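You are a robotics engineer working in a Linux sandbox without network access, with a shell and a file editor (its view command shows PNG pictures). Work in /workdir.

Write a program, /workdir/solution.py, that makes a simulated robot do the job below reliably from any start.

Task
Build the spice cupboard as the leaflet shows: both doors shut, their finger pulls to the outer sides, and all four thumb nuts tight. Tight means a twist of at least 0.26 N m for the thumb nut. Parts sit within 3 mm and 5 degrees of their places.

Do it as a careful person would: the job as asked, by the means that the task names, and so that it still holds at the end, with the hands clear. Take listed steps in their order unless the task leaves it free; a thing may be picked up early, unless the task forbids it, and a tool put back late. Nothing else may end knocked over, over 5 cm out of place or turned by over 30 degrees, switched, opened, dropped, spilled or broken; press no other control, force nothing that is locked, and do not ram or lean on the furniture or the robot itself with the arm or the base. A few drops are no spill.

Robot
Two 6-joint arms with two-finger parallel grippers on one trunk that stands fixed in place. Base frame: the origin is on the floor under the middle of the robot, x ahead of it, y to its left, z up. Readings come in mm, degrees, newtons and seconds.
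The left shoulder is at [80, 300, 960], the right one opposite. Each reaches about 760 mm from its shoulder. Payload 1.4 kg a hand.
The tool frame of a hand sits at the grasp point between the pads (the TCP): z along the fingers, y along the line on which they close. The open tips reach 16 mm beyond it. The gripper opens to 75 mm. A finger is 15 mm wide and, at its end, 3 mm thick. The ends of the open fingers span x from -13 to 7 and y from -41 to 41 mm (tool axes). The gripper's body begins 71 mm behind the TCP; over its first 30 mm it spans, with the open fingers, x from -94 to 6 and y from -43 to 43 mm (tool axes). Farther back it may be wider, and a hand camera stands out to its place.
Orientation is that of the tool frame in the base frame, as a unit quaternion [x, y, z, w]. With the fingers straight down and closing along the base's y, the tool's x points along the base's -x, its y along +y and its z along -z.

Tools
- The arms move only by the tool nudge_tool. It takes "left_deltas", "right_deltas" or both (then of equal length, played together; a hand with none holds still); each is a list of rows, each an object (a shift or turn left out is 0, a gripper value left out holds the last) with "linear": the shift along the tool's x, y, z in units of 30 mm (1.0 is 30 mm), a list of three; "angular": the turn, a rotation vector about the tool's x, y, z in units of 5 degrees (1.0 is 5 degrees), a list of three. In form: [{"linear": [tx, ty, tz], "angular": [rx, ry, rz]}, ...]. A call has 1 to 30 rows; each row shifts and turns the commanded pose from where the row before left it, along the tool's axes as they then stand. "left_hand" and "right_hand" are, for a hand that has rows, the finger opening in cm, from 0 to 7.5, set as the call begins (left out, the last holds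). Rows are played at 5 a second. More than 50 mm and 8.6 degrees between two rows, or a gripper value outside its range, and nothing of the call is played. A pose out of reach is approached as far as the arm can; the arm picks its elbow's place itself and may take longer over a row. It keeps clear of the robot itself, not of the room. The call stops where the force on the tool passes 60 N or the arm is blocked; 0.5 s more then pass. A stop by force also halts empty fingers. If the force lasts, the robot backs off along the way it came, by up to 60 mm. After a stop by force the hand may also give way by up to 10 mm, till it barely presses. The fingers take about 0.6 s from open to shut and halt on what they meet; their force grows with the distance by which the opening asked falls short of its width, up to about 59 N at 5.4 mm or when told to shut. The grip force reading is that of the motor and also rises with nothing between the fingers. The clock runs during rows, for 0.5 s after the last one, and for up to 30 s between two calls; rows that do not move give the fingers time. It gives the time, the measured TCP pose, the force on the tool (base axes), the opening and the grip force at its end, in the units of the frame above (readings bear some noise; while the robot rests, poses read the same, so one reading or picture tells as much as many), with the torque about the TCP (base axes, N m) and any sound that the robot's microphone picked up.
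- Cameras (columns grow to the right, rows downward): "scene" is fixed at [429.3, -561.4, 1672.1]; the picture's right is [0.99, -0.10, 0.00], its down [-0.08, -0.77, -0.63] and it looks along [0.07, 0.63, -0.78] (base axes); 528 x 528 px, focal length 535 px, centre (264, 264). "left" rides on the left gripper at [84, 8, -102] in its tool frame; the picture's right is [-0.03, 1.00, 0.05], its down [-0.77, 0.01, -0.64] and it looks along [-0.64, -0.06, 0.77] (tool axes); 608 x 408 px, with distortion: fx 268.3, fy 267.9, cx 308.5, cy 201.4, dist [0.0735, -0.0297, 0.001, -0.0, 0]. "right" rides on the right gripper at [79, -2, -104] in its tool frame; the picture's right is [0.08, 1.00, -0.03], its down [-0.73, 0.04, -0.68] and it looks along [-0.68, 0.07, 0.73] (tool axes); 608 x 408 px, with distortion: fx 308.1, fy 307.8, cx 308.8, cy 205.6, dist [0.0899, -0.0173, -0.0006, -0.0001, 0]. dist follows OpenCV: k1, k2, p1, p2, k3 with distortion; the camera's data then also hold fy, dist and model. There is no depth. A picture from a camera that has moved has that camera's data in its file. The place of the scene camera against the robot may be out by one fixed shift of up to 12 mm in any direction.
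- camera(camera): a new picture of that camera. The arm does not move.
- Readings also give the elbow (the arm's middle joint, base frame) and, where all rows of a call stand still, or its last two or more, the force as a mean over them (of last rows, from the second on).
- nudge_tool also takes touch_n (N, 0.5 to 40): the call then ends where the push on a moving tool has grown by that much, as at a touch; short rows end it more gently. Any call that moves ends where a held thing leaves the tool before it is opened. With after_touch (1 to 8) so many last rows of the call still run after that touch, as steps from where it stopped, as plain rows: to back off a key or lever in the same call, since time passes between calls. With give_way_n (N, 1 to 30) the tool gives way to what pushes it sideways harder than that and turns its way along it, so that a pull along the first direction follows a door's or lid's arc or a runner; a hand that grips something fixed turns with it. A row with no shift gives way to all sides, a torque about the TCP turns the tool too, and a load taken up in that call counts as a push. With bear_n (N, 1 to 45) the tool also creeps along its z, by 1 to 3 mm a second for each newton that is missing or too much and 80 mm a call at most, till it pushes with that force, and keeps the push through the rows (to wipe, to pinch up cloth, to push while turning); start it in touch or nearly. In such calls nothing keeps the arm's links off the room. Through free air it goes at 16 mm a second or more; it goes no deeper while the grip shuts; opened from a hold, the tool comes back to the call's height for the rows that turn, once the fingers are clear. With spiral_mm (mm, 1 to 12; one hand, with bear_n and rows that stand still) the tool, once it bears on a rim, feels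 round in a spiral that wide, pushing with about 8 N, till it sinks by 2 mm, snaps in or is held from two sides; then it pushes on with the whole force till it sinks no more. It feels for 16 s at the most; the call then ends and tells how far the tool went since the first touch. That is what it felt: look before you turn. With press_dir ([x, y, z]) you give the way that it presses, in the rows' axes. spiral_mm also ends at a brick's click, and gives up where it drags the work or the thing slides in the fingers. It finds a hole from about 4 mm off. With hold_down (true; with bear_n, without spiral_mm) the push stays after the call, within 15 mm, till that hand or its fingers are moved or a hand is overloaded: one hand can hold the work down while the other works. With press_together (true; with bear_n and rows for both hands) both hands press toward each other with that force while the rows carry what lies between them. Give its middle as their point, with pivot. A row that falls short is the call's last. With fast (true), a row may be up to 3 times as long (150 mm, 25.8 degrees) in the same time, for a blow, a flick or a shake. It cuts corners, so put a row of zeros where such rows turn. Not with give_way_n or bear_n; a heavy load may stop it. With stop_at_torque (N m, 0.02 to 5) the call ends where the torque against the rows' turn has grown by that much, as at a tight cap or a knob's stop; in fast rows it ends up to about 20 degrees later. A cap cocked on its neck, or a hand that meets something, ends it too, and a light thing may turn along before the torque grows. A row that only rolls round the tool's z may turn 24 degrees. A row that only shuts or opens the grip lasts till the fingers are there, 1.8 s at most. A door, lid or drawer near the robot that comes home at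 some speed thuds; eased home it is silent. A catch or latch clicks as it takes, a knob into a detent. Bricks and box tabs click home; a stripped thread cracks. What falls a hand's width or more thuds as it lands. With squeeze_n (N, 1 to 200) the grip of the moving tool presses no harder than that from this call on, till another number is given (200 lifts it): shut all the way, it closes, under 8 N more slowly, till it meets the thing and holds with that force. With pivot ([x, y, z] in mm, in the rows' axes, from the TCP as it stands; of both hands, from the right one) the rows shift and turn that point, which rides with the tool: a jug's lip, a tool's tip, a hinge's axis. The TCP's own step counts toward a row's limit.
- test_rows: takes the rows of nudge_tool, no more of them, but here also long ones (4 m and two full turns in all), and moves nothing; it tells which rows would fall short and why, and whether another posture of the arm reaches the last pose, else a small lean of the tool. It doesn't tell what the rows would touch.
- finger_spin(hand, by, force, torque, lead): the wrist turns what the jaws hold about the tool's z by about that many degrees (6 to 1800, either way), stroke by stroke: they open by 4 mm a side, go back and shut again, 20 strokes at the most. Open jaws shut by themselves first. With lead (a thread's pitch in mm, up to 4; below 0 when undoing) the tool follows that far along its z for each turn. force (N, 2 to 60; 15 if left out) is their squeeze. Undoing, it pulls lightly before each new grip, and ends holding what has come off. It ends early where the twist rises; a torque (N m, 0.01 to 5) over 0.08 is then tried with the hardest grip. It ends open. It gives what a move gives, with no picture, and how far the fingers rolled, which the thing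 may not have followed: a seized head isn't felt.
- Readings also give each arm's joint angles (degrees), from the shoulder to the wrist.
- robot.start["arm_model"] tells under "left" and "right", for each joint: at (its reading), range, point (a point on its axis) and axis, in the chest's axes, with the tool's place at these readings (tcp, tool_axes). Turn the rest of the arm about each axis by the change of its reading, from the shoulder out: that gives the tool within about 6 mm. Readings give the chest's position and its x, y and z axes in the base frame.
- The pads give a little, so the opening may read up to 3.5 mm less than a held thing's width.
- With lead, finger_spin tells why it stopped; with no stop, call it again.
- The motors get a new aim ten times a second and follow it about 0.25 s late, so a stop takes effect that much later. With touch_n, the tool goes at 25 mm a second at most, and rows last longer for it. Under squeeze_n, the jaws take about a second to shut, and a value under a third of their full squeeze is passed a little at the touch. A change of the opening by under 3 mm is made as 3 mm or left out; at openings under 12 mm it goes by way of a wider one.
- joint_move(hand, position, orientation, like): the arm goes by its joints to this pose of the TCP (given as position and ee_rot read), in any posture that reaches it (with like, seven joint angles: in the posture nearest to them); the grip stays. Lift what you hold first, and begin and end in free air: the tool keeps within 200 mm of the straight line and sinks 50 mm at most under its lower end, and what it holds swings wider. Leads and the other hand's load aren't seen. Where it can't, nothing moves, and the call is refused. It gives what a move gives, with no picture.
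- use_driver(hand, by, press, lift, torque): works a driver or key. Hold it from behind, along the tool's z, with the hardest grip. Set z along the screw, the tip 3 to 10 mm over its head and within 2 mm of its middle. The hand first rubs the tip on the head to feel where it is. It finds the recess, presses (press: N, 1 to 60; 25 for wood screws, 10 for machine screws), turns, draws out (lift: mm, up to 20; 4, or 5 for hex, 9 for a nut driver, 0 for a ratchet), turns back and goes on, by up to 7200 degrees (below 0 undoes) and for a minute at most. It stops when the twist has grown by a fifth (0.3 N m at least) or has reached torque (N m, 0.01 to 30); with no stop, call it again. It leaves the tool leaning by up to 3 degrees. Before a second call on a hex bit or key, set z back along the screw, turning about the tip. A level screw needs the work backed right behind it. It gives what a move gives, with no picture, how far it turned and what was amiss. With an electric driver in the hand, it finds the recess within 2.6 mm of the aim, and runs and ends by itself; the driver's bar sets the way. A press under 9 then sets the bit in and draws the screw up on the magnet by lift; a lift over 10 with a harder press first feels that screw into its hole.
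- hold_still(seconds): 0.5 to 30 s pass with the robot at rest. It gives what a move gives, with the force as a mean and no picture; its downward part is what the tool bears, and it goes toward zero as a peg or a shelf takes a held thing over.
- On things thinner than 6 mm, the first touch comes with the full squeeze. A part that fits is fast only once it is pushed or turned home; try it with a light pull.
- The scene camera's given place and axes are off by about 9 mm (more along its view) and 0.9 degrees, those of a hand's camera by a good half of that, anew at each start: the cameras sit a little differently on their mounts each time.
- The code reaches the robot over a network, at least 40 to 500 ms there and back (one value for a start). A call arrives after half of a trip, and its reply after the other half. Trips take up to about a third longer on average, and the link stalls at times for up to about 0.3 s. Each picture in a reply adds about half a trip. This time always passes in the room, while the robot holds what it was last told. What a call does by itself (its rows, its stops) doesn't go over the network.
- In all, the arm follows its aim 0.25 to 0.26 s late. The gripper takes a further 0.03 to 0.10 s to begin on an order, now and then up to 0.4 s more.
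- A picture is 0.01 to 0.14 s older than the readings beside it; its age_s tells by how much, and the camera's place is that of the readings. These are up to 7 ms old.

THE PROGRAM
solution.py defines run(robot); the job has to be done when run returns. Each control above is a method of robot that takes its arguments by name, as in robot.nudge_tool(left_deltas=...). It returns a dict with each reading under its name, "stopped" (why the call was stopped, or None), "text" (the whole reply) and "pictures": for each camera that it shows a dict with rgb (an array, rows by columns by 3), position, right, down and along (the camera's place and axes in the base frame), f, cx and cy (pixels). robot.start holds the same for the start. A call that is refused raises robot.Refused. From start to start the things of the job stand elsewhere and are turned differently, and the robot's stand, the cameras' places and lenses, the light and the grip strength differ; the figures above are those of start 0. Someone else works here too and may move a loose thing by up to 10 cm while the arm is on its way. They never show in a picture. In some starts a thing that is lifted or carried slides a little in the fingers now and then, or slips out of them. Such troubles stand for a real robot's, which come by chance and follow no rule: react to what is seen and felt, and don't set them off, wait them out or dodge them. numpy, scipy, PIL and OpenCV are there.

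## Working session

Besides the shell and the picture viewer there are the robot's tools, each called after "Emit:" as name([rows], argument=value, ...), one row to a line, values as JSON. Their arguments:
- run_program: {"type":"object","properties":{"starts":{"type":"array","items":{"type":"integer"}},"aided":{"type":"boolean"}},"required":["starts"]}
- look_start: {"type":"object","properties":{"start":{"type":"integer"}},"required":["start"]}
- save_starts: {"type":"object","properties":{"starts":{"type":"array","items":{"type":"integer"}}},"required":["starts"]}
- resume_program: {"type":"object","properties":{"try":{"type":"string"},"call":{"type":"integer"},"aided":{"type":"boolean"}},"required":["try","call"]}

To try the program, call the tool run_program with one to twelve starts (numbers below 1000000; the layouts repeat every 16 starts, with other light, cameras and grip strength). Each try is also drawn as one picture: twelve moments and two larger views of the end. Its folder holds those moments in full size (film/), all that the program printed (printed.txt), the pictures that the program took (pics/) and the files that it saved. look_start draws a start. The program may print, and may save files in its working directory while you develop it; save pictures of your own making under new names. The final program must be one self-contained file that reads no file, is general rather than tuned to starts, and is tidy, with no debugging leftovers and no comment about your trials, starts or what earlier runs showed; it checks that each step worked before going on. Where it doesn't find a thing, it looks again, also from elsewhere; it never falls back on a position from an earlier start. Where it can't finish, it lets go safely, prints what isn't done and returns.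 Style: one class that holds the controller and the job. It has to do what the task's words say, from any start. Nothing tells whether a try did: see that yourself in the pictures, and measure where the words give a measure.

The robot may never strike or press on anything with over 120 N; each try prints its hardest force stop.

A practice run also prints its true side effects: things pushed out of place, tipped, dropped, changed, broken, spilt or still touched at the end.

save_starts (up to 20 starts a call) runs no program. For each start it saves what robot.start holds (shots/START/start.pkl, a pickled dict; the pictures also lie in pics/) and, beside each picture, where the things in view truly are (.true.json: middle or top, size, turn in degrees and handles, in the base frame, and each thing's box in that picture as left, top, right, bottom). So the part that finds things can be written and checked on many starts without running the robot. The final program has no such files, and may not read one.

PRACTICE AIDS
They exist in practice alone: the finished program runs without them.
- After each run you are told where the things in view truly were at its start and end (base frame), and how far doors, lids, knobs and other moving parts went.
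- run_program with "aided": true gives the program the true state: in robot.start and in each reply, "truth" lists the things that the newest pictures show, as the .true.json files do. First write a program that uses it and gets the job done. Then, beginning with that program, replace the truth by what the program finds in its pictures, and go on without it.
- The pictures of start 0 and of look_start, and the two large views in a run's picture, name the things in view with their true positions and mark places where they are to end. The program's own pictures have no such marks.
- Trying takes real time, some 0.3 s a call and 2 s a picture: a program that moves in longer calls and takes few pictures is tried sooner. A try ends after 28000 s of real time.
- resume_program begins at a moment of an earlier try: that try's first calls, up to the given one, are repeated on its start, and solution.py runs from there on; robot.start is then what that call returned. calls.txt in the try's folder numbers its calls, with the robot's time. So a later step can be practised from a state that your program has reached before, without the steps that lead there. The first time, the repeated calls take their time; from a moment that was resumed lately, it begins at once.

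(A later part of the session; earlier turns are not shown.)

```bash
cd /workdir && cat src/20_vision*
```

```text
    # ------------------------------------------------------------ seeing

    @staticmethod
    def given_pose(picture):
        T = shift(*picture["position"])
        T[:3, :3] = Rotation.from_matrix(np.c_[picture["right"], picture["down"], picture["along"]]).as_matrix()
        return T

    def prepare(self, camera, picture):
        """A picture with its lens data and, for each direction, the distance to the nearest edge."""
        rgb = np.asarray(picture["rgb"], np.float32)
        smooth = cv2.GaussianBlur(rgb, (0, 0), 0.9)
        gx, gy = cv2.Sobel(smooth, -1, 1, 0, scale=1 / 8), cv2.Sobel(smooth, -1, 0, 1, scale=1 / 8)
        best = (gx ** 2 + gy ** 2).argmax(-1)[..., None]
        gx, gy = np.take_along_axis(gx, best, -1)[..., 0], np.take_along_axis(gy, best, -1)[..., 0]
        grain = max(0.5, float(np.percentile(np.hypot(gx, gy)[::3, ::3], 40)))
        found = cv2.Canny((gx * 64).astype(np.int16), (gy * 64).astype(np.int16),
                          64 * (1 + 1.5 * grain), 64 * (2 + 2.5 * grain), L2gradient=True) > 0
        angle = np.arctan2(gx[found], -gy[found])
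        distance = np.empty((DIRECTIONS,) + found.shape, np.float32)
        for k in range(DIRECTIONS):
            free = np.ones(found.shape, np.uint8)
            free[found] = np.abs(np.sin(angle - k * np.pi / DIRECTIONS)) > np.sin(19 * DEG)
            distance[k] = cv2.distanceTransform(free, cv2.DIST_L2, 3)
        red, green, blue = np.moveaxis(smooth + 8, -1, 0)
        colours = {"blue": (blue > 1.35 * red) & (blue > 1.1 * green),
                   "pink": (red > 1.25 * green) & (blue > 0.9 * green) & (red > blue),
                   "dark": red < 0.6 * cv2.blur(red, (61, 61))}
        return Record(camera=camera, given=self.given_pose(picture), rgb=rgb, grain=grain, colours=colours,
                      distance=(np.minimum(distance, 25) * 10).astype(np.uint8),
                      focal=np.array([picture["f"], picture.get("fy", picture["f"])]),
                      centre=np.array([picture["cx"], picture["cy"]]) - 0.5,
                      lens=np.array(picture.get("dist", np.zeros(5))), pose=None, arms=self.postures())

    def camera_frame(self, view):
        if view.pose is not None:
            T, J = self.frame("bench")
            return T @ view.pose, J
        if view.camera == "scene":
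            T, J, index = view.given, np.zeros((6, len(self.x))), self.scene
        else:
            T, J = self.hand_frame(view.camera, view.arms[view.camera][0])
            T, index = T @ self.arms[view.camera].camera, self.arms[view.camera].mount
        T = T @ motion(self.x[index])
        J[:, index] = twists(T)
        return T, J

    @staticmethod
    def project(view, pose, points, border=3):
        """Pixels of world points, and which of them fall inside the picture."""
        c = (points - pose[:3, 3]) @ pose[:3, :3]
        depth = np.maximum(c[..., 2], 1.0)
        x, y = c[..., 0] / depth, c[..., 1] / depth
        r2 = np.minimum(x * x + y * y, 2.5)
        k1, k2, p1, p2, k3 = view.lens
        gain = 1 + r2 * (k1 + r2 * (k2 + r2 * k3)) + 2 * (p1 * y + p2 * x)
        pixels = np.stack([x * gain + p2 * r2, y * gain + p1 * r2], -1) * view.focal + view.centre
        high, wide = view.rgb.shape[:2]
        u, v = pixels[..., 0], pixels[..., 1]
        inside = (depth > 15) & (r2 < 2.5) & (np.minimum(u, v) > border)
        return pixels, inside & (u < wide - 1 - border) & (v < high - 1 - border)

    @staticmethod
    def hidden(eye, points, solids):
        """Which points lie behind any of the convex solids."""
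        out = np.zeros(len(points), bool)
        points = np.c_[points, np.ones(len(points))].astype(np.float32)
        for planes, a in zip(solids.astype(np.float32), (solids @ np.r_[eye, 1]).astype(np.float32)):
            facing = a > 0
            if facing.any():
                behind = np.flatnonzero((planes[facing] @ points.T).max(0) < 0)
                if len(behind):
                    b = planes @ points[behind].T
                    t = a[:, None] / (a[:, None] - b + 1e-9)
                    leaves = np.where(b[~facing] > 0, t[~facing], 1).min(0)
                    out[behind[t[facing].max(0) < leaves]] = True
        return out

    def screens(self, view):
        """All that can hide something in this view."""
        solids = [self.solids(body) + (0, 0, 0, 0.25) for body in self.bodies + self.racks]
        for hand, (q, opening, _) in view.arms.items():
            planes = np.array([b[0] for b in self.arm_blocks(hand, q + self.joint_error(hand, q), opening)])
            solids.append(planes[:4] - (0, 0, 0, 0.5) if hand == view.camera else planes - (0, 0, 0, 1.5))
        return np.concatenate(solids)

    def edge_points(self, body, rows, eye):
        """World middles and directions of some of a body's edge pieces."""
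        T, size = self.where(body), self.size_of(body)
        points, along = carry(T, rows[:, :3] * size), rows[:, 3:6] @ T[:3, :3].T
        return points + unit(np.cross(along, points - eye)) * rows[:, 7:] * size, along

    def visible(self, view, bodies):
        """For each body that shows, which of its edge pieces do."""
        pose = self.camera_frame(view)[0]
        eye = pose[:3, 3]
        points = np.concatenate([self.edge_points(body, body.shape.edges, eye)[0] for body in bodies])
        counts = [len(body.shape.edges) for body in bodies]
        radius = np.abs(np.concatenate([body.shape.edges[:, 7:] for body in bodies]))
        seen = self.project(view, pose, points)[1]
        test = seen & np.repeat([len(body.shape.solids) > 0 for body in bodies], counts)
        if test.any():
            probes = points + unit(eye - points) * 3 * radius.clip(0, 3)
            seen[test] = ~self.hidden(eye, probes[test], self.screens(view))
        return [(body, np.flatnonzero(s)) for body, s in zip(bodies, np.split(seen, np.cumsum(counts))) if s.sum() >= 4]

    def outline(self, view, shown):
        """Where the shown edge pieces should be in the picture, and how the unknowns move them."""
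        pose, camera_twists = self.camera_frame(view)
        columns = []
        for number, (body, which) in enumerate(shown):
            rows = body.shape.edges[which]
            T, J = self.frame(body)
            points, along = self.edge_points(body, rows, pose[:3, 3])
            probed = self.project(view, pose, points[:, None] + np.r_[np.zeros((1, 3)), 0.1 * np.eye(3)])[0]
            G = np.swapaxes(probed[:, 1:] - probed[:, :1], 1, 2) * 10
            A = (np.concatenate([G, np.cross(points[:, None], G)], -1).reshape(-1, 6) @ (J - camera_twists))
            if view.pose is None:
                A[:, self.size[0]] = (G @ (rows[:, :3] @ T[:3, :3].T)[..., None]).ravel() * body.shape.scaled
            span = (G @ along[..., None])[..., 0] * rows[:, 6:7]
            columns.append((probed[:, 0], span, A.reshape(len(rows), 2, -1), body.shape.labels[which] + 1000 * number))
        pixels, span, A, label = (np.concatenate(c) for c in zip(*columns))
        length = 2 * np.linalg.norm(span, axis=1)
        return Record(view=view, pixels=pixels, span=span, normal=unit(span)[:, ::-1] * (-1, 1), A=A, length=length,
                      share=length / (12 + np.bincount(label, length)[label] / 4))

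    @staticmethod
    def direction_bins(span):
        return np.round(np.arctan2(span[..., 1], span[..., 0]) * DIRECTIONS / np.pi).astype(int) % DIRECTIONS

    def search(self, outlines):
        """Within what the filter allows, the change of the unknowns that lays the outlines on edges."""
        length, A, pixels, span = (np.concatenate([getattr(e, name) for e in outlines])
                                   for name in ("length", "A", "pixels", "span"))
        pick = np.sort(self.rng.choice(len(length), min(len(length), 220), replace=False, p=length / length.sum()))
        ends = np.searchsorted(pick, np.cumsum([0] + [len(e.length) for e in outlines]))
        A = A[pick].reshape(-1, len(self.x))
        used = np.flatnonzero(np.abs(A).max(0) > 1e-9)
        values, vectors = np.linalg.eigh(self.P[np.ix_(used, used)])
        U, S, _ = np.linalg.svd(A[:, used] @ (vectors * np.sqrt(values.clip(0))), full_matrices=False)
        reach = S / np.sqrt(len(pick))
        n = min(6, int((reach > 0.3).sum()))
        if reach[0] < 0.7:
            return np.zeros(len(self.x))
        modes, reach = (U[:, :n] * S[:n]).T.astype(np.float32), reach[:n]
        bins = self.direction_bins(span[pick])
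        weight = np.minimum(length[pick], 6).astype(np.float32)
        rest = (pixels[pick] + 0.5).astype(np.float32)

        def score(z, tolerance):
            at = ((z.astype(np.float32) @ modes).reshape(len(z), -1, 2) + rest).astype(np.int32)
            near = np.maximum(0, 1 - np.arange(256, dtype=np.float32) / (10 * tolerance))
            total = 0
            for e, a, b in zip(outlines, ends, ends[1:]):
                high, wide = e.view.rgb.shape[:2]
                cells = (bins[a:b] * high + at[:, a:b, 1].clip(0, high - 1)) * wide + at[:, a:b, 0].clip(0, wide - 1)
                total = total + near[e.view.distance.ravel()[cells]] @ weight[a:b]
            return total / weight.sum() - 0.003 * (z ** 2).sum(1)

        count = int(np.clip(np.prod(1 + reach / 1.5) * 60, 150, 6000))
        z = np.r_[np.zeros((1, n)), self.rng.normal(0, 1.4, (count, n))]
        tolerance = np.clip(reach[0] / 2.5, 2.0, 9.0)
        for keep in (24, 16, 10, 6, 4, 3, 2, 1)[0 if reach[0] > 4 else 3:]:
            ranked = z[np.argsort(-score(z, tolerance))[:400]]
            best = []
            while len(ranked) and len(best) < keep:
                best.append(ranked[0])
                ranked = ranked[np.linalg.norm((ranked - ranked[0]) * reach, axis=1) > tolerance]
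            step = np.minimum(0.35 * tolerance / reach, 0.7)
            z = np.r_[best, np.repeat(best, 100, 0) + self.rng.normal(0, 1, (100 * len(best), n)) * step
                      * self.rng.uniform(0.2, 1, (100 * len(best), 1))]
            tolerance = max(2.0, tolerance * 0.72)
        z = z[score(z, tolerance).argmax()]
        return self.P @ (A.T @ (U[:, :n] @ (z / S[:n])))

    @staticmethod
    def measure(view, edges, window):
        """Across each edge piece: how far the picture's edge lies, how clear it is, and its bright side."""
        steps = np.arange(-5, 5.01, 0.5)
        at = (edges.pixels[:, None, None] + edges.normal[:, None, None] * steps[:, None, None]
              + edges.span[:, None, None] * np.linspace(-0.75, 0.75, 5)[:, None])
        at = at.reshape(len(at), -1, 2).astype(np.float32)
        profile = cv2.remap(view.rgb, at, None, cv2.INTER_CUBIC, borderMode=cv2.BORDER_REPLICATE)
        profile = profile.reshape(len(at), len(steps), 5, 3).mean(2)
        slope = (profile[:, 3:] - profile[:, :-3]) / 1.5
        steps = steps[3:] - 0.75
        strength = np.sqrt((slope ** 2).mean(-1))
        left, middle, right = strength[:, :-2], strength[:, 1:-1], strength[:, 2:]
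        peak = (middle >= left) & (middle > right) & (middle > 1.2 + 1.2 * view.grain)
        peak &= middle > 0.2 * strength.max(1, keepdims=True)
        merit = peak * np.sqrt(middle) * np.exp(-0.5 * (steps[1:-1] / window) ** 2)
        k = (np.arange(len(at)), merit.argmax(1))
        offset = steps[1:-1][k[1]] + 0.25 * (right[k] - left[k]) / np.maximum(2 * middle[k] - left[k] - right[k], 1e-6)
        clarity = peak[k] * middle[k] / (middle[k] + 3 + 2 * view.grain)
        return np.where(peak[k], offset, 9.0), clarity, np.tanh(slope[:, 1:-1][k].mean(-1) / 25)

    def narrowed(self, H, weight):
        """The Kalman gain of these measurements, as a function, and the doubt that they leave."""
        used = np.flatnonzero(np.abs(H).max(0) > 1e-9)
        H = H[:, used]
        information = H.T @ (H * weight[:, None])
        K = self.P[:, used] @ np.linalg.inv(np.eye(len(used)) + information @ self.P[np.ix_(used, used)])
        P = self.P - K @ information @ self.P[used]
        return lambda offset: K @ (H.T @ (weight * offset)), (P + P.T) / 2

    def refine(self, sights, start):
        """An iterated Kalman update from this first guess; nothing is committed."""
        prior = self.x
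        self.x = prior + start
        for window in (1.8, 1.2, 0.9, 0.8):
            outlines = [self.outline(*sight) for sight in sights]
            for e in outlines:
                offset, clarity, bright = self.measure(e.view, e, window)
                glare = self.glare[e.view.camera][0]
                e.H = (e.normal[:, None] @ e.A)[:, 0]
                e.H[:, glare] = -bright * (e.view.pose is None)
                e.offset = offset + bright * self.x[glare]
                e.weight = e.share * clarity * np.maximum(0, 1 - (e.offset / (2 * window)) ** 2) ** 2 / 0.35 ** 2
            H, offset, weight, length = (np.concatenate([getattr(e, name) for e in outlines])
                                         for name in ("H", "offset", "weight", "length"))
            gain, P = self.narrowed(H, weight)
            self.x = prior + gain(offset + H @ (self.x - prior))
        x, self.x = self.x, prior
        return Record(x=x, P=P, outlines=outlines, extent=length.sum(),
                      quality=length @ (np.abs(offset) < 0.8) / length.sum())

    def match(self, views, bodies):
        """Fits these bodies together to the pictures."""
        prior, start = self.x, np.zeros(len(self.x))
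        for first in (True, False):
            self.x = prior + start
            sights = [(view, shown) for view in views if (shown := self.visible(view, bodies))]
            self.x = prior
            if not sights:
                return Record(quality=0.0, extent=0.0)
            if first:
                start = self.search([self.outline(*sight) for sight in sights])
            if not start.any():
                break
        return self.refine(sights, start)
```

```bash
cd /workdir && cat src/25_find*
```

```text
    # ------------------------------------------------------------ finding

    def fixed(self, views):
        """Earlier views, each with its camera held where it was found to be."""
        return [Record(**{**vars(view), "pose": view.place}) for view in views]

    def level_map(self, views, grid, height, tolerance, colour=None):
        """For a level plane over the bench: how well the views agree on an edge (in each direction) or a colour."""
        bench = self.where("bench")
        points = carry(bench, np.dstack([*grid, np.full(grid[0].shape, height)]).reshape(-1, 3))
        points = points.reshape(grid[0].shape + (3,))
        angles = np.arange(DIRECTIONS) * np.pi / DIRECTIONS
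        total = np.zeros((1 if colour else DIRECTIONS,) + grid[0].shape, np.float32)
        count = np.full(grid[0].shape, 0.7, np.float32)
        for view in views:
            pose = self.camera_frame(view)[0]
            coarse = points[2::4, 2::4]
            middle, seen = self.project(view, pose, coarse)
            seen[seen] = ~self.hidden(pose[:3, 3], coarse[seen], self.screens(view))
            slopes = np.stack([self.project(view, pose, coarse + bench[:3, k])[0] - middle for k in (0, 1)], -2)
            bins = self.direction_bins(np.c_[np.cos(angles), np.sin(angles)] @ slopes)
            i, j = np.nonzero(seen.repeat(4, 0).repeat(4, 1))
            pixels, inside = self.project(view, pose, points[i, j])
            i, j, (u, v) = i[inside], j[inside], (pixels[inside] + 0.5).astype(int).T
            weight = np.minimum(1, np.abs(np.linalg.det(slopes)) * 5).astype(np.float32)[i // 4, j // 4]
            if colour:
                value = view.colours[colour][v, u]
            else:
                near = np.maximum(0, 1 - view.distance * np.float32(0.1 / tolerance))
                chance = np.array([cv2.blur(n[::4, ::4], (9, 9)) for n in near])
                k = bins[i // 4, j // 4].T
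                value = near[k, v, u] - 0.7 * chance[k, v // 4, u // 4]
            total[:, i, j] += value * weight
            count[i, j] += weight
        return total / count

    def guesses(self, kind, views, rest, area, yaws, tolerance=3.0):
        """Likely poses of a part that rests so on the bench, by its level edges and its colour; the best first."""
        form = SHAPES[kind]
        size = self.scale ** form.scaled
        points, along = carry(rest, form.edges[:, :3] * size), form.edges[:, 3:6] @ rest[:3, :3].T
        solids = form.solids * (1, 1, 1, size) @ inverse(rest) + (0, 0, 0, 0.25)
        upper = (np.abs(along[:, 2]) < 0.2) & (np.bincount(form.labels, np.abs(along[:, 2]))[form.labels] < 3)
        for eye in corners(lambda a, b: np.array([700 * a, 700 * b, 2000])):
            upper &= ~self.hidden(eye, points, solids)
        reach = np.cumsum(form.edges[:, 6] * upper)
        n = int(np.clip(reach[-1] / 6, 24, 100))
        chosen = np.searchsorted(reach, (np.arange(n) + 0.5) / n * reach[-1])
        pieces = [(points[k], np.arctan2(along[k, 1], along[k, 0]), None) for k in chosen]
        if form.colour:
            name, end = form.colour
            spots = np.linspace(end, np.multiply(end, (1, -1, 1)), 10)
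            pieces += [(point, 0, name) for point in carry(rest, spots * size)]
        pad = 2 + int(np.linalg.norm(points[:, :2], axis=1).max() / CELL)
        inner = (np.diff(area, axis=0)[0] / CELL).astype(int)
        grid = (np.indices((inner + 2 * pad + 4) // 4 * 4) - pad) * CELL + area[0][:, None, None]
        maps, found = {}, []
        for yaw in yaws:
            score = np.zeros(inner, np.float32)
            for point, angle, colour in pieces:
                key = round(point[2] / 5), colour
                if key not in maps:
                    maps[key] = self.level_map(views, grid, point[2], tolerance, colour)
                i, j = np.round(turn(2, yaw)[:2, :2] @ point[:2] / CELL).astype(int) + pad
                layer = maps[key][round((angle + yaw) * DIRECTIONS / np.pi) % len(maps[key])]
                score += layer[i:i + inner[0], j:j + inner[1]]
            peaks = (score == cv2.dilate(score, np.ones((7, 7)))) & (score > max(0.07 * n, 0.5 * score.max()))
            found += [(score[i, j] / n, *(area[0] + CELL * np.array([i, j])), yaw) for i, j in np.argwhere(peaks)]
        return [(score, shift(x, y, 0) @ turn(2, yaw) @ rest) for score, x, y, yaw in sorted(found, reverse=True)[:400]]

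    def erase(self, views, bodies):
        """Takes the edges that these bodies account for out of the views."""
        for view in views:
            shown = self.visible(view, bodies)
            if shown:
                e = self.outline(view, shown)
                view.distance = view.distance.copy()
                for middle, span, k in zip(e.pixels, e.span, self.direction_bins(e.span)):
                    ends = np.round([middle - span, middle + span]).astype(int).tolist()
                    for layer in range(k - 2, k + 3):
                        cv2.line(view.distance[layer % DIRECTIONS], *ends, 60, 4)

    def overlaps(self, body, pose):
        """Whether the body would lie inside another one."""
        out = body.shape.edges[:, :3] - body.shape.middle
        points = carry(self.where("bench") @ pose, (body.shape.middle + out - 4 * unit(out)) * self.size_of(body))
        others = [self.solids(other) for other in self.bodies + self.racks if other is not body]
        return bool(others) and (depth_in(np.concatenate(others), points) > 1.0).mean() > 0.03

    def locate(self, body, views, guesses, spreads, tries=5):
        """Fits the body from each of the best distinct guesses; gives the fits, the best first."""
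        fold = SYMMETRY.get(body.kind, 1) % 24
        tried, fits = [], []
        for score, guess in guesses:
            if any(np.linalg.norm(guess[:3, 3] - T[:3, 3]) < 0.15 * body.shape.radius + 5
                   and np.cos(fold * (heading(guess @ inverse(T)))) > 0.8 for T in tried) or self.overlaps(body, guess):
                continue
            tried.append(guess)
            self.attach(body, "bench", guess, spreads)
            fit = self.match(views, [body])
            fit.merit, fit.guess = fit.quality * fit.extent / (fit.extent + 40) + 0.3 * score, guess
            fits += [fit] if fit.extent else []
            if len(tried) == tries:
                break
        return sorted(fits, key=lambda f: -f.merit)

    def take_in(self, kind, views, guesses, spreads, tries=4):
        """Adds a thing to what is known, if the views, each by itself, bear out one of the guesses."""
        body = self.new_body(kind, np.eye(4), spreads)
        self.bodies.append(body)
        best = Record(merit=FOUND, pose=None)
        for fit in self.locate(body, views, guesses, spreads, tries)[:2]:
            self.attach(body, "bench", fit.guess @ motion(fit.x[body.index]), np.minimum(spreads, (1.2, 1.2, 1.2, 0.5, 0.5, 0.4)))
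            single = [self.match([e.view], [body]) for e in sorted(fit.outlines, key=lambda e: -e.length.sum())[:6]]
            merit = sum(f.quality * f.extent for f in single) / (100 + sum(f.extent for f in single))
            self.note(kind, fit.merit, merit, body.pose)
            best = max(best, Record(merit=(merit + fit.merit) / 2, pose=body.pose), key=lambda f: f.merit)
        if best.pose is None:
            self.bodies.remove(body)
            self.x, self.P = self.x[:-6], self.P[:-6, :-6]
            return None
        self.attach(body, "bench", best.pose, np.multiply(spreads, 0.5))
        return body

    def note(self, *a):
        pass

    def area(self, x, y):
        """The bounds on the bench of a region that is given from the base."""
        tips = carry(inverse(self.where("bench")) @ self.where(self.base), box_corners(box(x, y, 0)))
        return np.array([tips.min(0), tips.max(0)])[:, :2]

    def discover(self, kind, views, area=None):
        """Looks for one more thing of this kind in these views."""
        views = self.fixed(views)
        self.erase(views, self.bodies + self.racks)
        name = "full " + kind if kind in SLOTS else kind
        height, spreads = RESTING.get(kind, RESTING["flat"])
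        area = self.area(*REGIONS.get(kind, WHOLE_BENCH)) if area is None else area
        yaws = np.arange(0, 2 * np.pi / SYMMETRY.get(kind, 1), 6 / SHAPES[kind].radius)
        guesses = self.guesses(name, views, shift(0, 0, height * self.scale), area, yaws, 1 + spreads[0])
        body = self.take_in(name, views, guesses, spreads)
        if body and kind in SLOTS:
            self.racks.append(self.bodies.pop())
            body.kind, body.shape = kind, SHAPES[kind]
            parts = [self.new_body(part, self.sized(T), RACK_PLAY[part], body) for part, T in SLOTS[kind]]
            self.bodies += parts
            for part in parts:
                self.accept(self.match(views, [part]))
        return body

    def find_leaflet(self):
        foot = inverse(self.where("bench")) @ self.where(self.base) @ shift(0, 0, -BASE_TOP)
        guesses = [(0.3, foot @ shift(x, y, 0) @ turn(1, 30 * DEG)) for x in (118, 162) for y in (-70, -25, 25, 70)]
        if self.take_in("leaflet", self.fixed(self.views), guesses, (14, 18, 1, 0.3, 0.5, 3), len(guesses)):
            self.racks.append(self.bodies.pop())
        else:
            self.unseen.append(block(box((-10, 100), 290, (0, 284)), self.where("bench") @ guesses[0][1] @ shift(0, 70, 0)))

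    # ------------------------------------------------------------ looking

    def accept(self, fit):
        good = fit.quality > 0.45 + 8 / (fit.extent + 10)
        if good:
            self.x, self.P = fit.x, fit.P
        return good

    def register(self, view, focus=None):
        """Fits the known parts to a view. Tells whether it bears out the part in focus."""
        arm = self.arms.get(view.camera)
        if arm and arm.opening > 2 and not arm.load:
            self.accept(self.match([view], arm.fingers))
        others = [body for body in self.bodies if body is not focus]
        if others:
            self.accept(self.match([view], others))
        seen = bool(focus) and self.accept(self.match([view], [focus]))
        view.place = inverse(self.where("bench")) @ self.camera_frame(view)[0]
        return seen

    def look(self, camera, focus=None):
        self.lenses[camera] = self.prepare(camera, self.robot.camera(camera=camera)["pictures"][camera])
        self.views = self.views[-23:] + [self.lenses[camera]]
        return self.register(self.views[-1], focus)

    def recalibrate(self):
        """Goes through all views again, starting from what is known by now."""
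        now = self.postures()
        self.P[:] = 0
        self.loosen(np.arange(len(self.first_doubt)), self.first_doubt / 2)
        for body in self.bodies:
            self.doubt(body, (3, 3, 0.3, 0.1, 0.1, 1) if body is self.base else (2, 2, 0.7, 0.5, 0.5, 1))
        for view in self.views:
            for hand, posture in view.arms.items():
                self.set_posture(hand, *posture)
                self.loosen(self.arms[hand].wobble, WOBBLE, keep=0.0)
            self.register(view)
        for hand, posture in now.items():
            self.set_posture(hand, *posture)

    def viewpoints(self, hand, target, distance, slopes):
        """Clear postures in which the hand's camera has the target beside its fingers, and where it then is."""
        toward = np.arctan2(*(target - shoulder(hand))[1::-1])
        swing, slope, roll, far = self.rng.uniform((-1.5, slopes[0] * DEG, -1, 0.85), (1.5, slopes[1] * DEG, 1, 1.4), (2500, 4)).T
        sight = shift(*target) @ turn(2, toward + swing) @ turn(1, -slope) @ turn(2, roll) @ shift(0, 0, far * distance)
        q, room = self.reach(hand, sight @ turn(1, 24 * DEG) @ FINGERS_DOWN @ shift(*-self.lens_pose(hand)[:3, 3]))
        keep = np.flatnonzero(room > 3 * DEG)[:250]
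        keep = keep[self.clearance(hand, q[keep], AJAR, self.obstacles() + self.other_arm(hand)) > 20]
        return q[keep], sight[keep, :3, 3]

    def look_over(self, hand, target, distance=370.0, focus=None):
        """Looks down on a spot from a side from which it has not been seen lately."""
        for slopes in ((10, 45), (45, 65)):
            q, eyes = self.viewpoints(hand, target, distance * (1 + slopes[0] / 200), slopes)
            if len(q):
                earlier = carry(self.where("bench"), [view.place[:3, 3] for view in self.views])
                novelty = np.linalg.norm(eyes[:, None] - earlier, axis=2).min(1).clip(0, 0.35 * distance)
                effort = 0.15 * np.linalg.norm((q - self.joints(hand)) * LEVERS, axis=1)
                self.travel(hand, q[np.argmax(novelty - effort - 0.3 * np.linalg.norm(eyes - target, axis=1))], AJAR)
                return self.look(hand, focus)
        return False

    def offset_terms(self, part, points):
        """How the unknowns move these points of a part against the base."""
        (T, J), base = self.frame(part), self.frame(self.base)[1]
        return np.concatenate([np.diag([1, 1, 0.5]) @ twists(shift(*-p))[:3] @ (J - base) for p in carry(T, points)])

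    def watch(self, hand, part, points):
        """Brings a hand's camera to where it tells most about these points of a part, and looks."""
        terms, now = self.offset_terms(part, points), self.postures()[hand]
        spots = carry(self.where(part), points)
        postures = np.concatenate([self.viewpoints(hand, spot, distance, (20, 95))[0][:12]
                                   for spot, distance in ((spots.mean(0), 230), (spots[0], 210), (spots[-1], 210), (spots.mean(0), 330))])

        def doubt_left(q):
            self.set_posture(hand, q - self.joint_error(hand, q), AJAR, now[2])
            view = Record(**{**vars(self.lenses[hand]), "arms": self.postures()})
            shown = self.visible(view, [part] + [body for body in self.bodies if body.placed and body is not part])
            if not shown:
                return np.inf
            e = self.outline(view, shown)
            H = (e.normal[:, None] @ e.A)[:, 0]
            return np.sqrt(np.trace(terms @ self.narrowed(H, 2 * e.share)[1] @ terms.T) / len(points))

        efforts = np.linalg.norm((postures - self.joints(hand)) * LEVERS, axis=1)
        self.loosen(self.arms[hand].wobble, WOBBLE, keep=0.0)
        costs = [doubt_left(q) * (1 + effort / 2000) for q, effort in zip(postures, efforts)]
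        self.set_posture(hand, *now)
        if not costs:
            return False
        self.travel(hand, postures[np.argmin(costs)], AJAR)
        return self.look(hand, part)

    def park(self, hand):
        tool = shift(215, 400 * SIDE[hand], 1030) @ turn(2, 30 * DEG * SIDE[hand]) @ turn(1, -15 * DEG) @ FINGERS_DOWN
        goal = self.reach(hand, tool)[0]
        if np.abs((goal - self.joints(hand)) * LEVERS).max() > 25:
            self.travel(hand, goal)

    def find_base(self):
        """Finds the base with its rods while the arms' errors are still unknown."""
        self.base = self.new_body("base", np.eye(4), np.zeros(6))
        self.base.placed = True
        for y, swing, hand in [(y, swing, hand) for y, swing in ((200, -12), (120, -30), (330, 10)) for hand in SIDE]:
            tool = shift(340, y * SIDE[hand], 1020) @ turn(2, swing * DEG * SIDE[hand]) @ turn(1, -10 * DEG) @ FINGERS_DOWN
            self.travel(hand, self.reach(hand, tool)[0], AJAR)
            self.look(hand)
            views = self.views[-1:]
            eye = (inverse(self.where("bench")) @ self.camera_frame(views[0])[0])[:3, 3]
            guesses = [g for z in np.linspace(-50, 50, 5) + BASE_TOP for g in self.guesses(
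                "base", views, shift(0, 0, z), np.array([[380, -200], [750, 400]]), np.arange(-36, 37, 4) * DEG, 6)[:30]]
            for _, T in guesses:
                T[:3, 3] = eye + (T[:3, 3] - eye) * (BASE_TOP - eye[2]) / (T[2, 3] - eye[2])
            self.bodies = [self.base]
            fits = self.locate(self.base, views, sorted(guesses, key=lambda g: -g[0]), (25, 25, 0.3, 0.1, 0.1, 4))
            if fits and fits[0].merit > 0.66 and self.accept(fits[0]):
                self.base.pose = fits[0].guess
                return hand
            self.bodies = []
            self.park(hand)
        raise RuntimeError("the base was not found")

    def survey(self):
        """Finds everything, and measures the arms' errors against the base."""
        self.unseen = [block(box((200, 1500), 1500, (0, 945)), np.eye(4)), block(box((680, 1500), 1500, (0, 1000)), np.eye(4))]
        for hand in SIDE:
            self.look(hand)
            self.park(hand)
        first = self.find_base()
        for hand in (first, OTHER[first]):
            for x, y in SURVEY_SPOTS[hand]:
                self.look_over(hand, carry(self.where(self.base), [(x, y, 0)])[0])
            self.park(hand)
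        self.look("scene")
        self.unseen = []
        self.recalibrate()
        self.recalibrate()
        missing = [kind for kind in (*SLOTS, "shelf") if not self.discover(kind, self.views)]
        self.recalibrate()
        self.recalibrate()
        self.find_leaflet()
        for kind in missing + ["top", "rail", "track"] + 4 * ["nut"]:
            self.discover(kind, self.views)
```

```bash
cd /workdir && cat src/30_motion* src/40_plan* src/50_job*
```

```text
    # ------------------------------------------------------------ keeping clear

    def reach(self, hand, tools):
        """True joint angles for tool poses, and how far they are inside their ranges."""
        q = backward(hand, inverse(self.stand(hand)) @ tools)
        return q, joint_room(q - self.x[self.arms[hand].offset])

    def blocks(self, body, pose=None):
        return [block(b * self.size_of(body), self.where(body) if pose is None else pose) for b in body.shape.bulk]

    def obstacles(self, *but):
        """All that stands still, as convex blocks."""
        found = [block(box((0, 1500), 1500, (-60, 0)), self.where("bench"))] + self.unseen
        found += [block(b, np.eye(4)) for b in TRUNK]
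        for body in self.bodies + self.racks:
            if not any(body is b for b in but) and not any(body is arm.load for arm in self.arms.values()):
                found += self.blocks(body)
        return found

    def other_arm(self, hand):
        """The other arm with its load, as it stands and as it is about to stand."""
        other = self.arms[OTHER[hand]]
        found = self.blocks(other.load) if other.load else []
        for q in [self.joints(OTHER[hand]), *other.ahead]:
            found += self.arm_blocks(OTHER[hand], q, other.opening)
        return found

    def hand_beads(self, hand, opening):
        finger = FINGER_BEADS + (0, opening / 2, 0, 0)
        camera = np.c_[carry(self.lens_pose(hand), CAMERA_BEADS[:, :3]), CAMERA_BEADS[:, 3]]
        return np.r_[finger, finger * (1, -1, 1, 1), HAND_BEADS, camera]

    def body_beads(self, body):
        return np.concatenate([beads(b * self.scale, 0.0, 14.0) for b in body.shape.bulk])

    @staticmethod
    def gap(balls, poses, obstacles, most=25.0):
        """For each pose of a set of balls, their least distance from the obstacles."""
        least = np.full(len(poses), most)
        for first in range(0, len(poses), 400):
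            T = poses[first:first + 400].astype(np.float32)
            points = T[:, :3, :3] @ balls[:, :3].T.astype(np.float32) + T[:, :3, 3:]
            low, high, extra = points.min(2), points.max(2), most + balls[:, 3].max()
            for planes, tips in obstacles:
                start, end = tips.min(0) - extra, tips.max(0) + extra
                rows = np.flatnonzero(((high > start) & (low < end)).all(1) & (least[first:first + 400] > -15))
                if len(rows):
                    near = points[rows]
                    i, j = np.nonzero(((near > start[:, None]) & (near < end[:, None])).all(1))
                    np.minimum.at(least, first + rows[i], -depth_in(planes[None], near[i, :, j]) - balls[j, 3])
        return least

    def clearance(self, hand, q, opening, obstacles, load=None, most=25.0):
        """For each row of joint angles, how far the arm and its load stay from the obstacles."""
        frames = self.stand(hand) @ links(hand, q)
        least = self.gap(self.hand_beads(hand, opening), frames[6], obstacles, most)
        for j, balls in ARM_BEADS:
            least = np.minimum(least, self.gap(balls, frames[j], obstacles, most))
        own = [block(b, np.eye(4)) for j, b in ARM_BOXES]
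        least = np.minimum(least, self.gap(self.hand_beads(hand, opening), inverse(frames[1]) @ frames[6], own[:1], most))
        if load:
            poses = frames[6] @ inverse(self.where(hand)) @ self.where(load)
            balls = self.body_beads(load)
            least = np.minimum(least, self.gap(balls, poses, obstacles, most))
            for (j, _), limb in zip(ARM_BOXES, own):
                least = np.minimum(least, self.gap(balls[::3], inverse(frames[j]) @ poses, [limb], most))
        return least

    def route(self, hand, goal, opening):
        """Joint waypoints that lead clear of everything to the goal."""
        start, load = self.joints(hand), self.arms[hand].load
        obstacles = self.obstacles() + self.other_arm(hand)
        ends = np.array([start, goal])
        tight = np.minimum(self.clearance(hand, ends, opening, obstacles, load), 20) - 3

        def far(a, b):
            return np.linalg.norm((a - b) * LEVERS, axis=-1)

        def free(q):
            wanted = np.minimum(18, (tight + 0.08 * far(q[:, None], ends)).min(1))
            return self.clearance(hand, q, opening, obstacles, load) >= wanted

        known = {}

        def open_between(i, j):
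            if (i, j) not in known:
                path = np.linspace(nodes[i], nodes[j], 3 + int(far(nodes[i], nodes[j]) / 12))[1:-1]
                known[i, j] = free(path[len(path) // 2 % 5::5]).all() and free(path).all()
            return known[i, j]

        nodes = ends
        if open_between(0, 1):
            return [goal]
        tools = self.stand(hand) @ forward(hand, ends)
        ways = self.rng.uniform((-70, -50, 30), (30, 50, 200), (60, 3))
        nearby = self.reach(hand, shift(*ways.T)[:, None] @ tools)[0].reshape(-1, 6)
        between = start + self.rng.uniform(-0.2, 1.2, (400, 1)).clip(0, 1) * (goal - start)
        between += self.rng.normal((0, -20, 0, 0, 0, 0), (12, 16, 20, 20, 14, 20), (400, 6)) * DEG
        vias = np.clip(np.r_[nearby, between], *(np.array([JOINT_LOW, JOINT_HIGH]) + self.x[self.arms[hand].offset]))
        nodes = np.r_[ends, vias[free(vias)][:130]]
        cost = far(nodes[:, None], nodes) + 40
        for _ in range(500):
            before = dijkstra(cost, indices=0, return_predecessors=True)[1]
            if before[1] < 0:
                break
            chain = [1]
            while chain[0]:
                chain.insert(0, before[chain[0]])
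            shut = next((pair for pair in zip(chain, chain[1:]) if not open_between(*pair)), None)
            if shut is None:
                return list(nodes[chain[1:]])
            cost[shut] = 0
            cost[:, max(shut)] *= 1.15
        raise RuntimeError(f"no clear way for the {hand} arm")

    # ------------------------------------------------------------ moving

    def drive(self, hand, path, stride=40.0, opening=None, rest=0, shake=False, **options):
        """Follows true joint angles. A fading shake at the end frees the joints of their friction."""
        arm = self.arms[hand]
        poses, last = [arm.command], backward(hand, arm.command)
        for q in path:
            aim = q - self.joint_error(hand, q, play=False)
            for n in itertools.count(1):
                T = np.r_[poses[-1:], forward(hand, np.linspace(last, aim, n + 1)[1:])]
                steps = inverse(T[:-1]) @ T[1:]
                turned = Rotation.from_matrix(steps[:, :3, :3]).magnitude().max()
                if np.linalg.norm(steps[:, :3, 3], axis=1).max() < stride and turned < 8.3 * DEG or n > 200:
                    break
            poses += list(T[1:])
            last = aim
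        poses += list(forward(hand, last + SHAKE)) if shake else poses[-1:] * rest
        if opening is not None:
            options[hand + "_hand"] = float(np.clip(opening, 0, 75)) / 10
        for first in range(0, len(poses) - 1, 30):
            part = poses[first:first + 31]
            steps = [six_of(inverse(a) @ b) for a, b in zip(part, part[1:])]
            rows = [{"linear": (s[:3] / 30).tolist(), "angular": (s[3:] / (5 * DEG)).tolist()} for s in steps]
            self.read(self.robot.nudge_tool(**{hand + "_deltas": rows}, **options), hand if shake else None)
            arm.command = part[-1]
            if self.reply["stopped"] or any("out of reach" in key for key in self.reply):
                self.anchor(hand)
                return False
        return True

    def anchor(self, hand, share=1.0):
        """Counts the next move from where the arm has got to."""
        arm = self.arms[hand]
        arm.command = arm.command @ motion(share * six_of(inverse(arm.command) @ forward(hand, arm.q)))

    def travel(self, hand, goal, opening=None):
        """Takes an arm to these joint angles, around whatever is in the way."""
        widest = max(self.arms[hand].opening, opening or 0)
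        for _ in range(3):
            self.anchor(hand)
            if self.drive(hand, self.route(hand, goal, widest), opening=opening):
                return
            if np.abs((self.joints(hand) - goal) * LEVERS).max() < 15:
                return
        raise RuntimeError(f"the {hand} arm is held up")

    def glide(self, hand, tools, stride=12.0, **options):
        """Moves the tool in straight lines through these poses."""
        path, T = [], self.where(hand)
        for goal in tools:
            six = six_of(inverse(T) @ goal)
            n = 1 + int(max(np.linalg.norm(six[:3]) / (0.8 * stride), np.linalg.norm(six[3:]) / (6 * DEG)))
            path += [T @ motion(six * (k + 1) / n) for k in range(n)]
            T = goal
        q = self.reach(hand, np.array(path))[0]
        limits = np.array([JOINT_LOW - JOINT_SPARE, JOINT_HIGH + JOINT_SPARE]) + self.x[self.arms[hand].offset]
        return self.drive(hand, np.clip(q, *limits), max(stride, 12.0), **options)

    def grip(self, hand, opening, rest=1, **options):
        self.drive(hand, [], opening=opening, rest=rest, **options)

    def settle(self, hand, goal, what=None, points=((0, 0, 10),), within=0.6, tries=5):
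        """Corrects the arm till these points of the tool, or of what it holds, are at the goal."""
        for left in range(tries, -1, -1):
            T = self.where(what or hand)
            miss = np.linalg.norm((carry(goal, points) - carry(T, points)) * (1, 1, 0.6), axis=1).max()
            if miss < within or not left:
                return miss
            self.glide(hand, [goal @ inverse(T) @ self.where(hand)], shake=True)
            self.anchor(hand, 1.0 if miss > 5 else 0.6)


    # ------------------------------------------------------------ planning

    def grasps(self, part):
        """All ways to hold a part: pivots on the part, the tool as seen from each, and their costs."""
        holds, folds = HOLDS[part.kind], max(1, SYMMETRY.get(part.kind, 1) // 2)
        pivots = np.array([self.sized(g.edge @ shift(0, 0, -g.depth)) @ shift(0, 0, g.corner) for g in holds])
        pivots = (turn(2, np.arange(folds) * np.pi / folds)[:, None] @ pivots).reshape(-1, 4, 4)
        rest = np.array([g.tool for g in holds] * folds)
        return Record(pivots=pivots, rest=rest, tools=pivots @ rest, cost=np.array([g.cost for g in holds] * folds),
                      width=holds[0].width * self.scale)

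    def strain(self, hand, tools, opening, obstacles):
        """A cost for each row of tool poses that grows near joint limits and obstacles; infinite beyond."""
        q, room = self.reach(hand, tools)
        room = room.min(1)
        gap = np.where(room > 0, 5.0, -1.0)
        for k in range(tools.shape[1]):
            rows = np.flatnonzero(gap > 0)
            gap[rows] = np.minimum(gap[rows], self.clearance(hand, q[rows, k], opening, obstacles, most=5.0))
        return np.where(gap > 0, (1 - room / (12 * DEG)).clip(0) + 0.5 * (1 - gap / 5), np.inf)

    @staticmethod
    def leans(limit):
        return sorted(spread(limit, 6) * DEG, key=abs)

    def picks(self, hand, part, grasps, wanted):
        """For each wanted grasp: the cost of taking the part with it, and how far the fingers must lean."""
        cost, leans = np.full(len(wanted), np.inf), np.zeros(len(wanted))
        for lean in self.leans(PICK_LEANS.get(part.kind, 0)):
            rows = np.flatnonzero(wanted & (cost > abs(lean) * 8))
            tools = self.where(part) @ grasps.pivots[rows] @ turn(1, lean) @ grasps.rest[rows]
            opening = grasps.width + 14 + 10 * abs(lean)
            tools = shift(0, 0, opening / 2 * abs(np.sin(lean))) @ tools
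            way = np.stack([tools, tools @ shift(0, 0, -20), tools @ shift(0, 0, -45), shift(0, 0, 26) @ tools], 1)
            new = self.strain(hand, way, opening, self.obstacles()) + abs(lean) * 8
            better = new < cost[rows]
            cost[rows[better]], leans[rows[better]] = new[better], lean
        return cost, leans

    def raised(self, part, place, height, lean=0.0):
        """The part's pose so far over its place, leaning about the edge that is then the lowest."""
        edge = self.sized(shift(part.shape.bounds[int(lean > 0), 0], 0, 0))
        centred = shift(-edge[0, 3] * (1 - np.cos(lean)) * (part.kind != "shelf"), 0, height)
        return self.where(self.base) @ self.sized(place) @ centred @ edge @ turn(1, lean) @ inverse(edge)

    def placings(self, hand, part, place, grasps):
        """For each grasp: the cost of fitting the part with it, the lean, and the height of letting go."""
        fit = FITS[part.kind]
        entry = (fit.entry - place[2, 3]) * self.scale
        heights = np.r_[entry + 8, np.linspace(entry - 4, 0, 2 + int(entry / 14))]
        cost, leans, ends = np.full(len(grasps.cost), np.inf), np.zeros(len(grasps.cost)), np.zeros(len(grasps.cost))
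        obstacles = self.obstacles(part)
        loose = self.gap(self.hand_beads(hand, grasps.width + 14), grasps.tools, self.blocks(part, np.eye(4)), 5.0) > 0
        for lean in self.leans(fit.lean):
            rows, worst = np.flatnonzero(loose & (cost > abs(lean) * 6)), np.zeros(len(cost))
            for height in heights[:2 if lean and "plank" in part.kind else None]:
                tools = self.raised(part, place, height, lean) @ grasps.tools[rows, None]
                worst[rows] = np.maximum(worst[rows], self.strain(hand, tools, grasps.width + 7, obstacles))
                rows = rows[worst[rows] < np.inf]
                if height < entry and height <= fit.slide * self.scale + 0.5:
                    new = worst[rows] + abs(lean) * 6 + height / 30
                    better = new < cost[rows]
                    cost[rows[better]], leans[rows[better]], ends[rows[better]] = new[better], lean, height
        return cost, leans, ends

    def plan(self, parts, place):
        """The cheapest way to get one of these parts to its place."""
        grasps, options = self.grasps(parts[0]), []
        for hand in SIDE:
            placing, leans, ends = self.placings(hand, parts[0], place, grasps)
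            for part in parts:
                picking, slants = self.picks(hand, part, grasps, placing < np.inf)
                total = picking + placing + grasps.cost - self.middle(part)[1] * SIDE[hand] / 1000
                k = total.argmin()
                options.append(Record(cost=total[k], hand=hand, part=part, grasps=grasps, k=k, slant=slants[k],
                                      lean=leans[k], end=ends[k]))
        return min(options, key=lambda o: o.cost)

    # ------------------------------------------------------------ handling

    def within_reach(self, hand, tool):
        """Joint angles for this pose, or for the nearest one toward the shoulder."""
        back = unit((shoulder(hand) - carry(tool, [(-CRANK, 0, -HAND)])[0]) * (1, 1, 0))
        q, room = self.reach(hand, shift(*np.outer(back, np.arange(0, 150, 3))) @ tool)
        return q[np.argmax(np.minimum(room, 0))]

    def make_way(self, hand, tools):
        """Announces where a hand will go, and has the other arm leave if it is too near."""
        self.arms[hand].ahead = []
        ahead = np.array([self.within_reach(hand, tool) for tool in tools])
        if self.clearance(hand, ahead, 40, self.other_arm(hand), self.arms[hand].load).min() < 24:
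            self.park(OTHER[hand])
        self.arms[hand].ahead = list(ahead)

    def pick(self, plan):
        hand, part, grasps, k = plan.hand, plan.part, plan.grasps, plan.k
        arm = self.arms[hand]
        opening = grasps.width + 14 + 10 * abs(plan.slant)

        def tool(back):
            pivot = self.where(part) @ grasps.pivots[k] @ turn(1, plan.slant)
            return shift(0, 0, opening / 2 * abs(np.sin(plan.slant))) @ pivot @ grasps.rest[k] @ shift(0, 0, -back)

        self.make_way(hand, [tool(60), tool(0)])
        self.travel(hand, self.within_reach(hand, tool(60)), opening)
        self.doubt(part, (1.5, 1.5, 0.5, 0.5, 0.5, 1))
        if not self.look(hand, part):
            raise RuntimeError(f"the {part.kind} is not where it was")
        self.settle(hand, tool(45), within=1.5)
        self.look(hand, part)
        self.settle(hand, tool(0), within=0.8)
        self.look(hand, part)
        self.settle(hand, tool(0), within=0.8)
        off = six_of(inverse(self.where(hand)) @ tool(0)) * (1, 0, 1, 0, 1, 0)
        self.grip(hand, 0, rest=3)
        self.say('gripped', arm.opening, grasps.width, off)
        if not -4 < arm.opening - grasps.width < 3:
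            raise RuntimeError(f"the {part.kind} is not in the fingers")
        self.attach(part, hand, motion(off) @ inverse(grasps.tools[k]), np.zeros(6))
        self.doubt(part, (1, 0.3, 1, 0.7, 1.5, 0.7))
        arm.load = part
        self.glide(hand, [shift(0, 0, 32) @ self.where(hand)])
        arm.ahead = []
        self.look(hand, part)

    def line_up(self, hand, part, goal, points):
        """Servoes a held part to a pose (a function, since it follows the base) under both hands' cameras."""
        for _ in range(4):
            self.settle(hand, goal(), part, points, within=0.35)
            self.look(hand, part)
            self.look(OTHER[hand], part)
            if self.settle(hand, goal(), part, points, tries=0) < 0.5:
                break

    def fit(self, plan, place):
        hand, part = plan.hand, plan.part
        arm, fit = self.arms[hand], FITS[part.kind]
        entry, points = (fit.entry - place[2, 3]) * self.scale, np.multiply(fit.points, self.scale)

        def pose(height):
            return self.raised(part, place, height, plan.lean)

        def tool(height):
            return pose(height) @ inverse(self.where(part)) @ self.where(hand)

        above = entry + 25 if part.kind == "door" else (ROD_TOP - place[2, 3]) * self.scale + 22
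        self.make_way(hand, [tool(above), tool(entry), tool((entry + plan.end) / 2), tool(plan.end), tool(plan.end) @ shift(0, 0, -60)])
        self.travel(hand, self.within_reach(hand, tool(above)))
        self.doubt(part, SLIP)
        self.look(hand, part)
        self.settle(hand, pose(entry + 8), part, points, within=1.5)
        for _ in range(2):
            self.watch(OTHER[hand], part, points)
        self.checkpoint('over')
        self.line_up(hand, part, lambda: pose(entry + 2.5), points)
        self.glide(hand, [tool(max(plan.end, entry - 12))], stride=3)
        self.report(hand, part, place)
        self.glide(hand, [tool(plan.end - 3 * (plan.end == 0))], stride=8)
        self.report(hand, part, place)
        self.grip(hand, plan.grasps.width + 7, rest=3)
        arm.load, part.placed = None, True
        self.attach(part, self.base, self.sized(place), (0.4, 0.4, 2, 0.5, 0.5, 1))
        self.glide(hand, [self.where(hand) @ shift(0, 0, -55)])
        arm.ahead = []
        self.look(OTHER[hand], part)
        self.report(hand, part, place)
```

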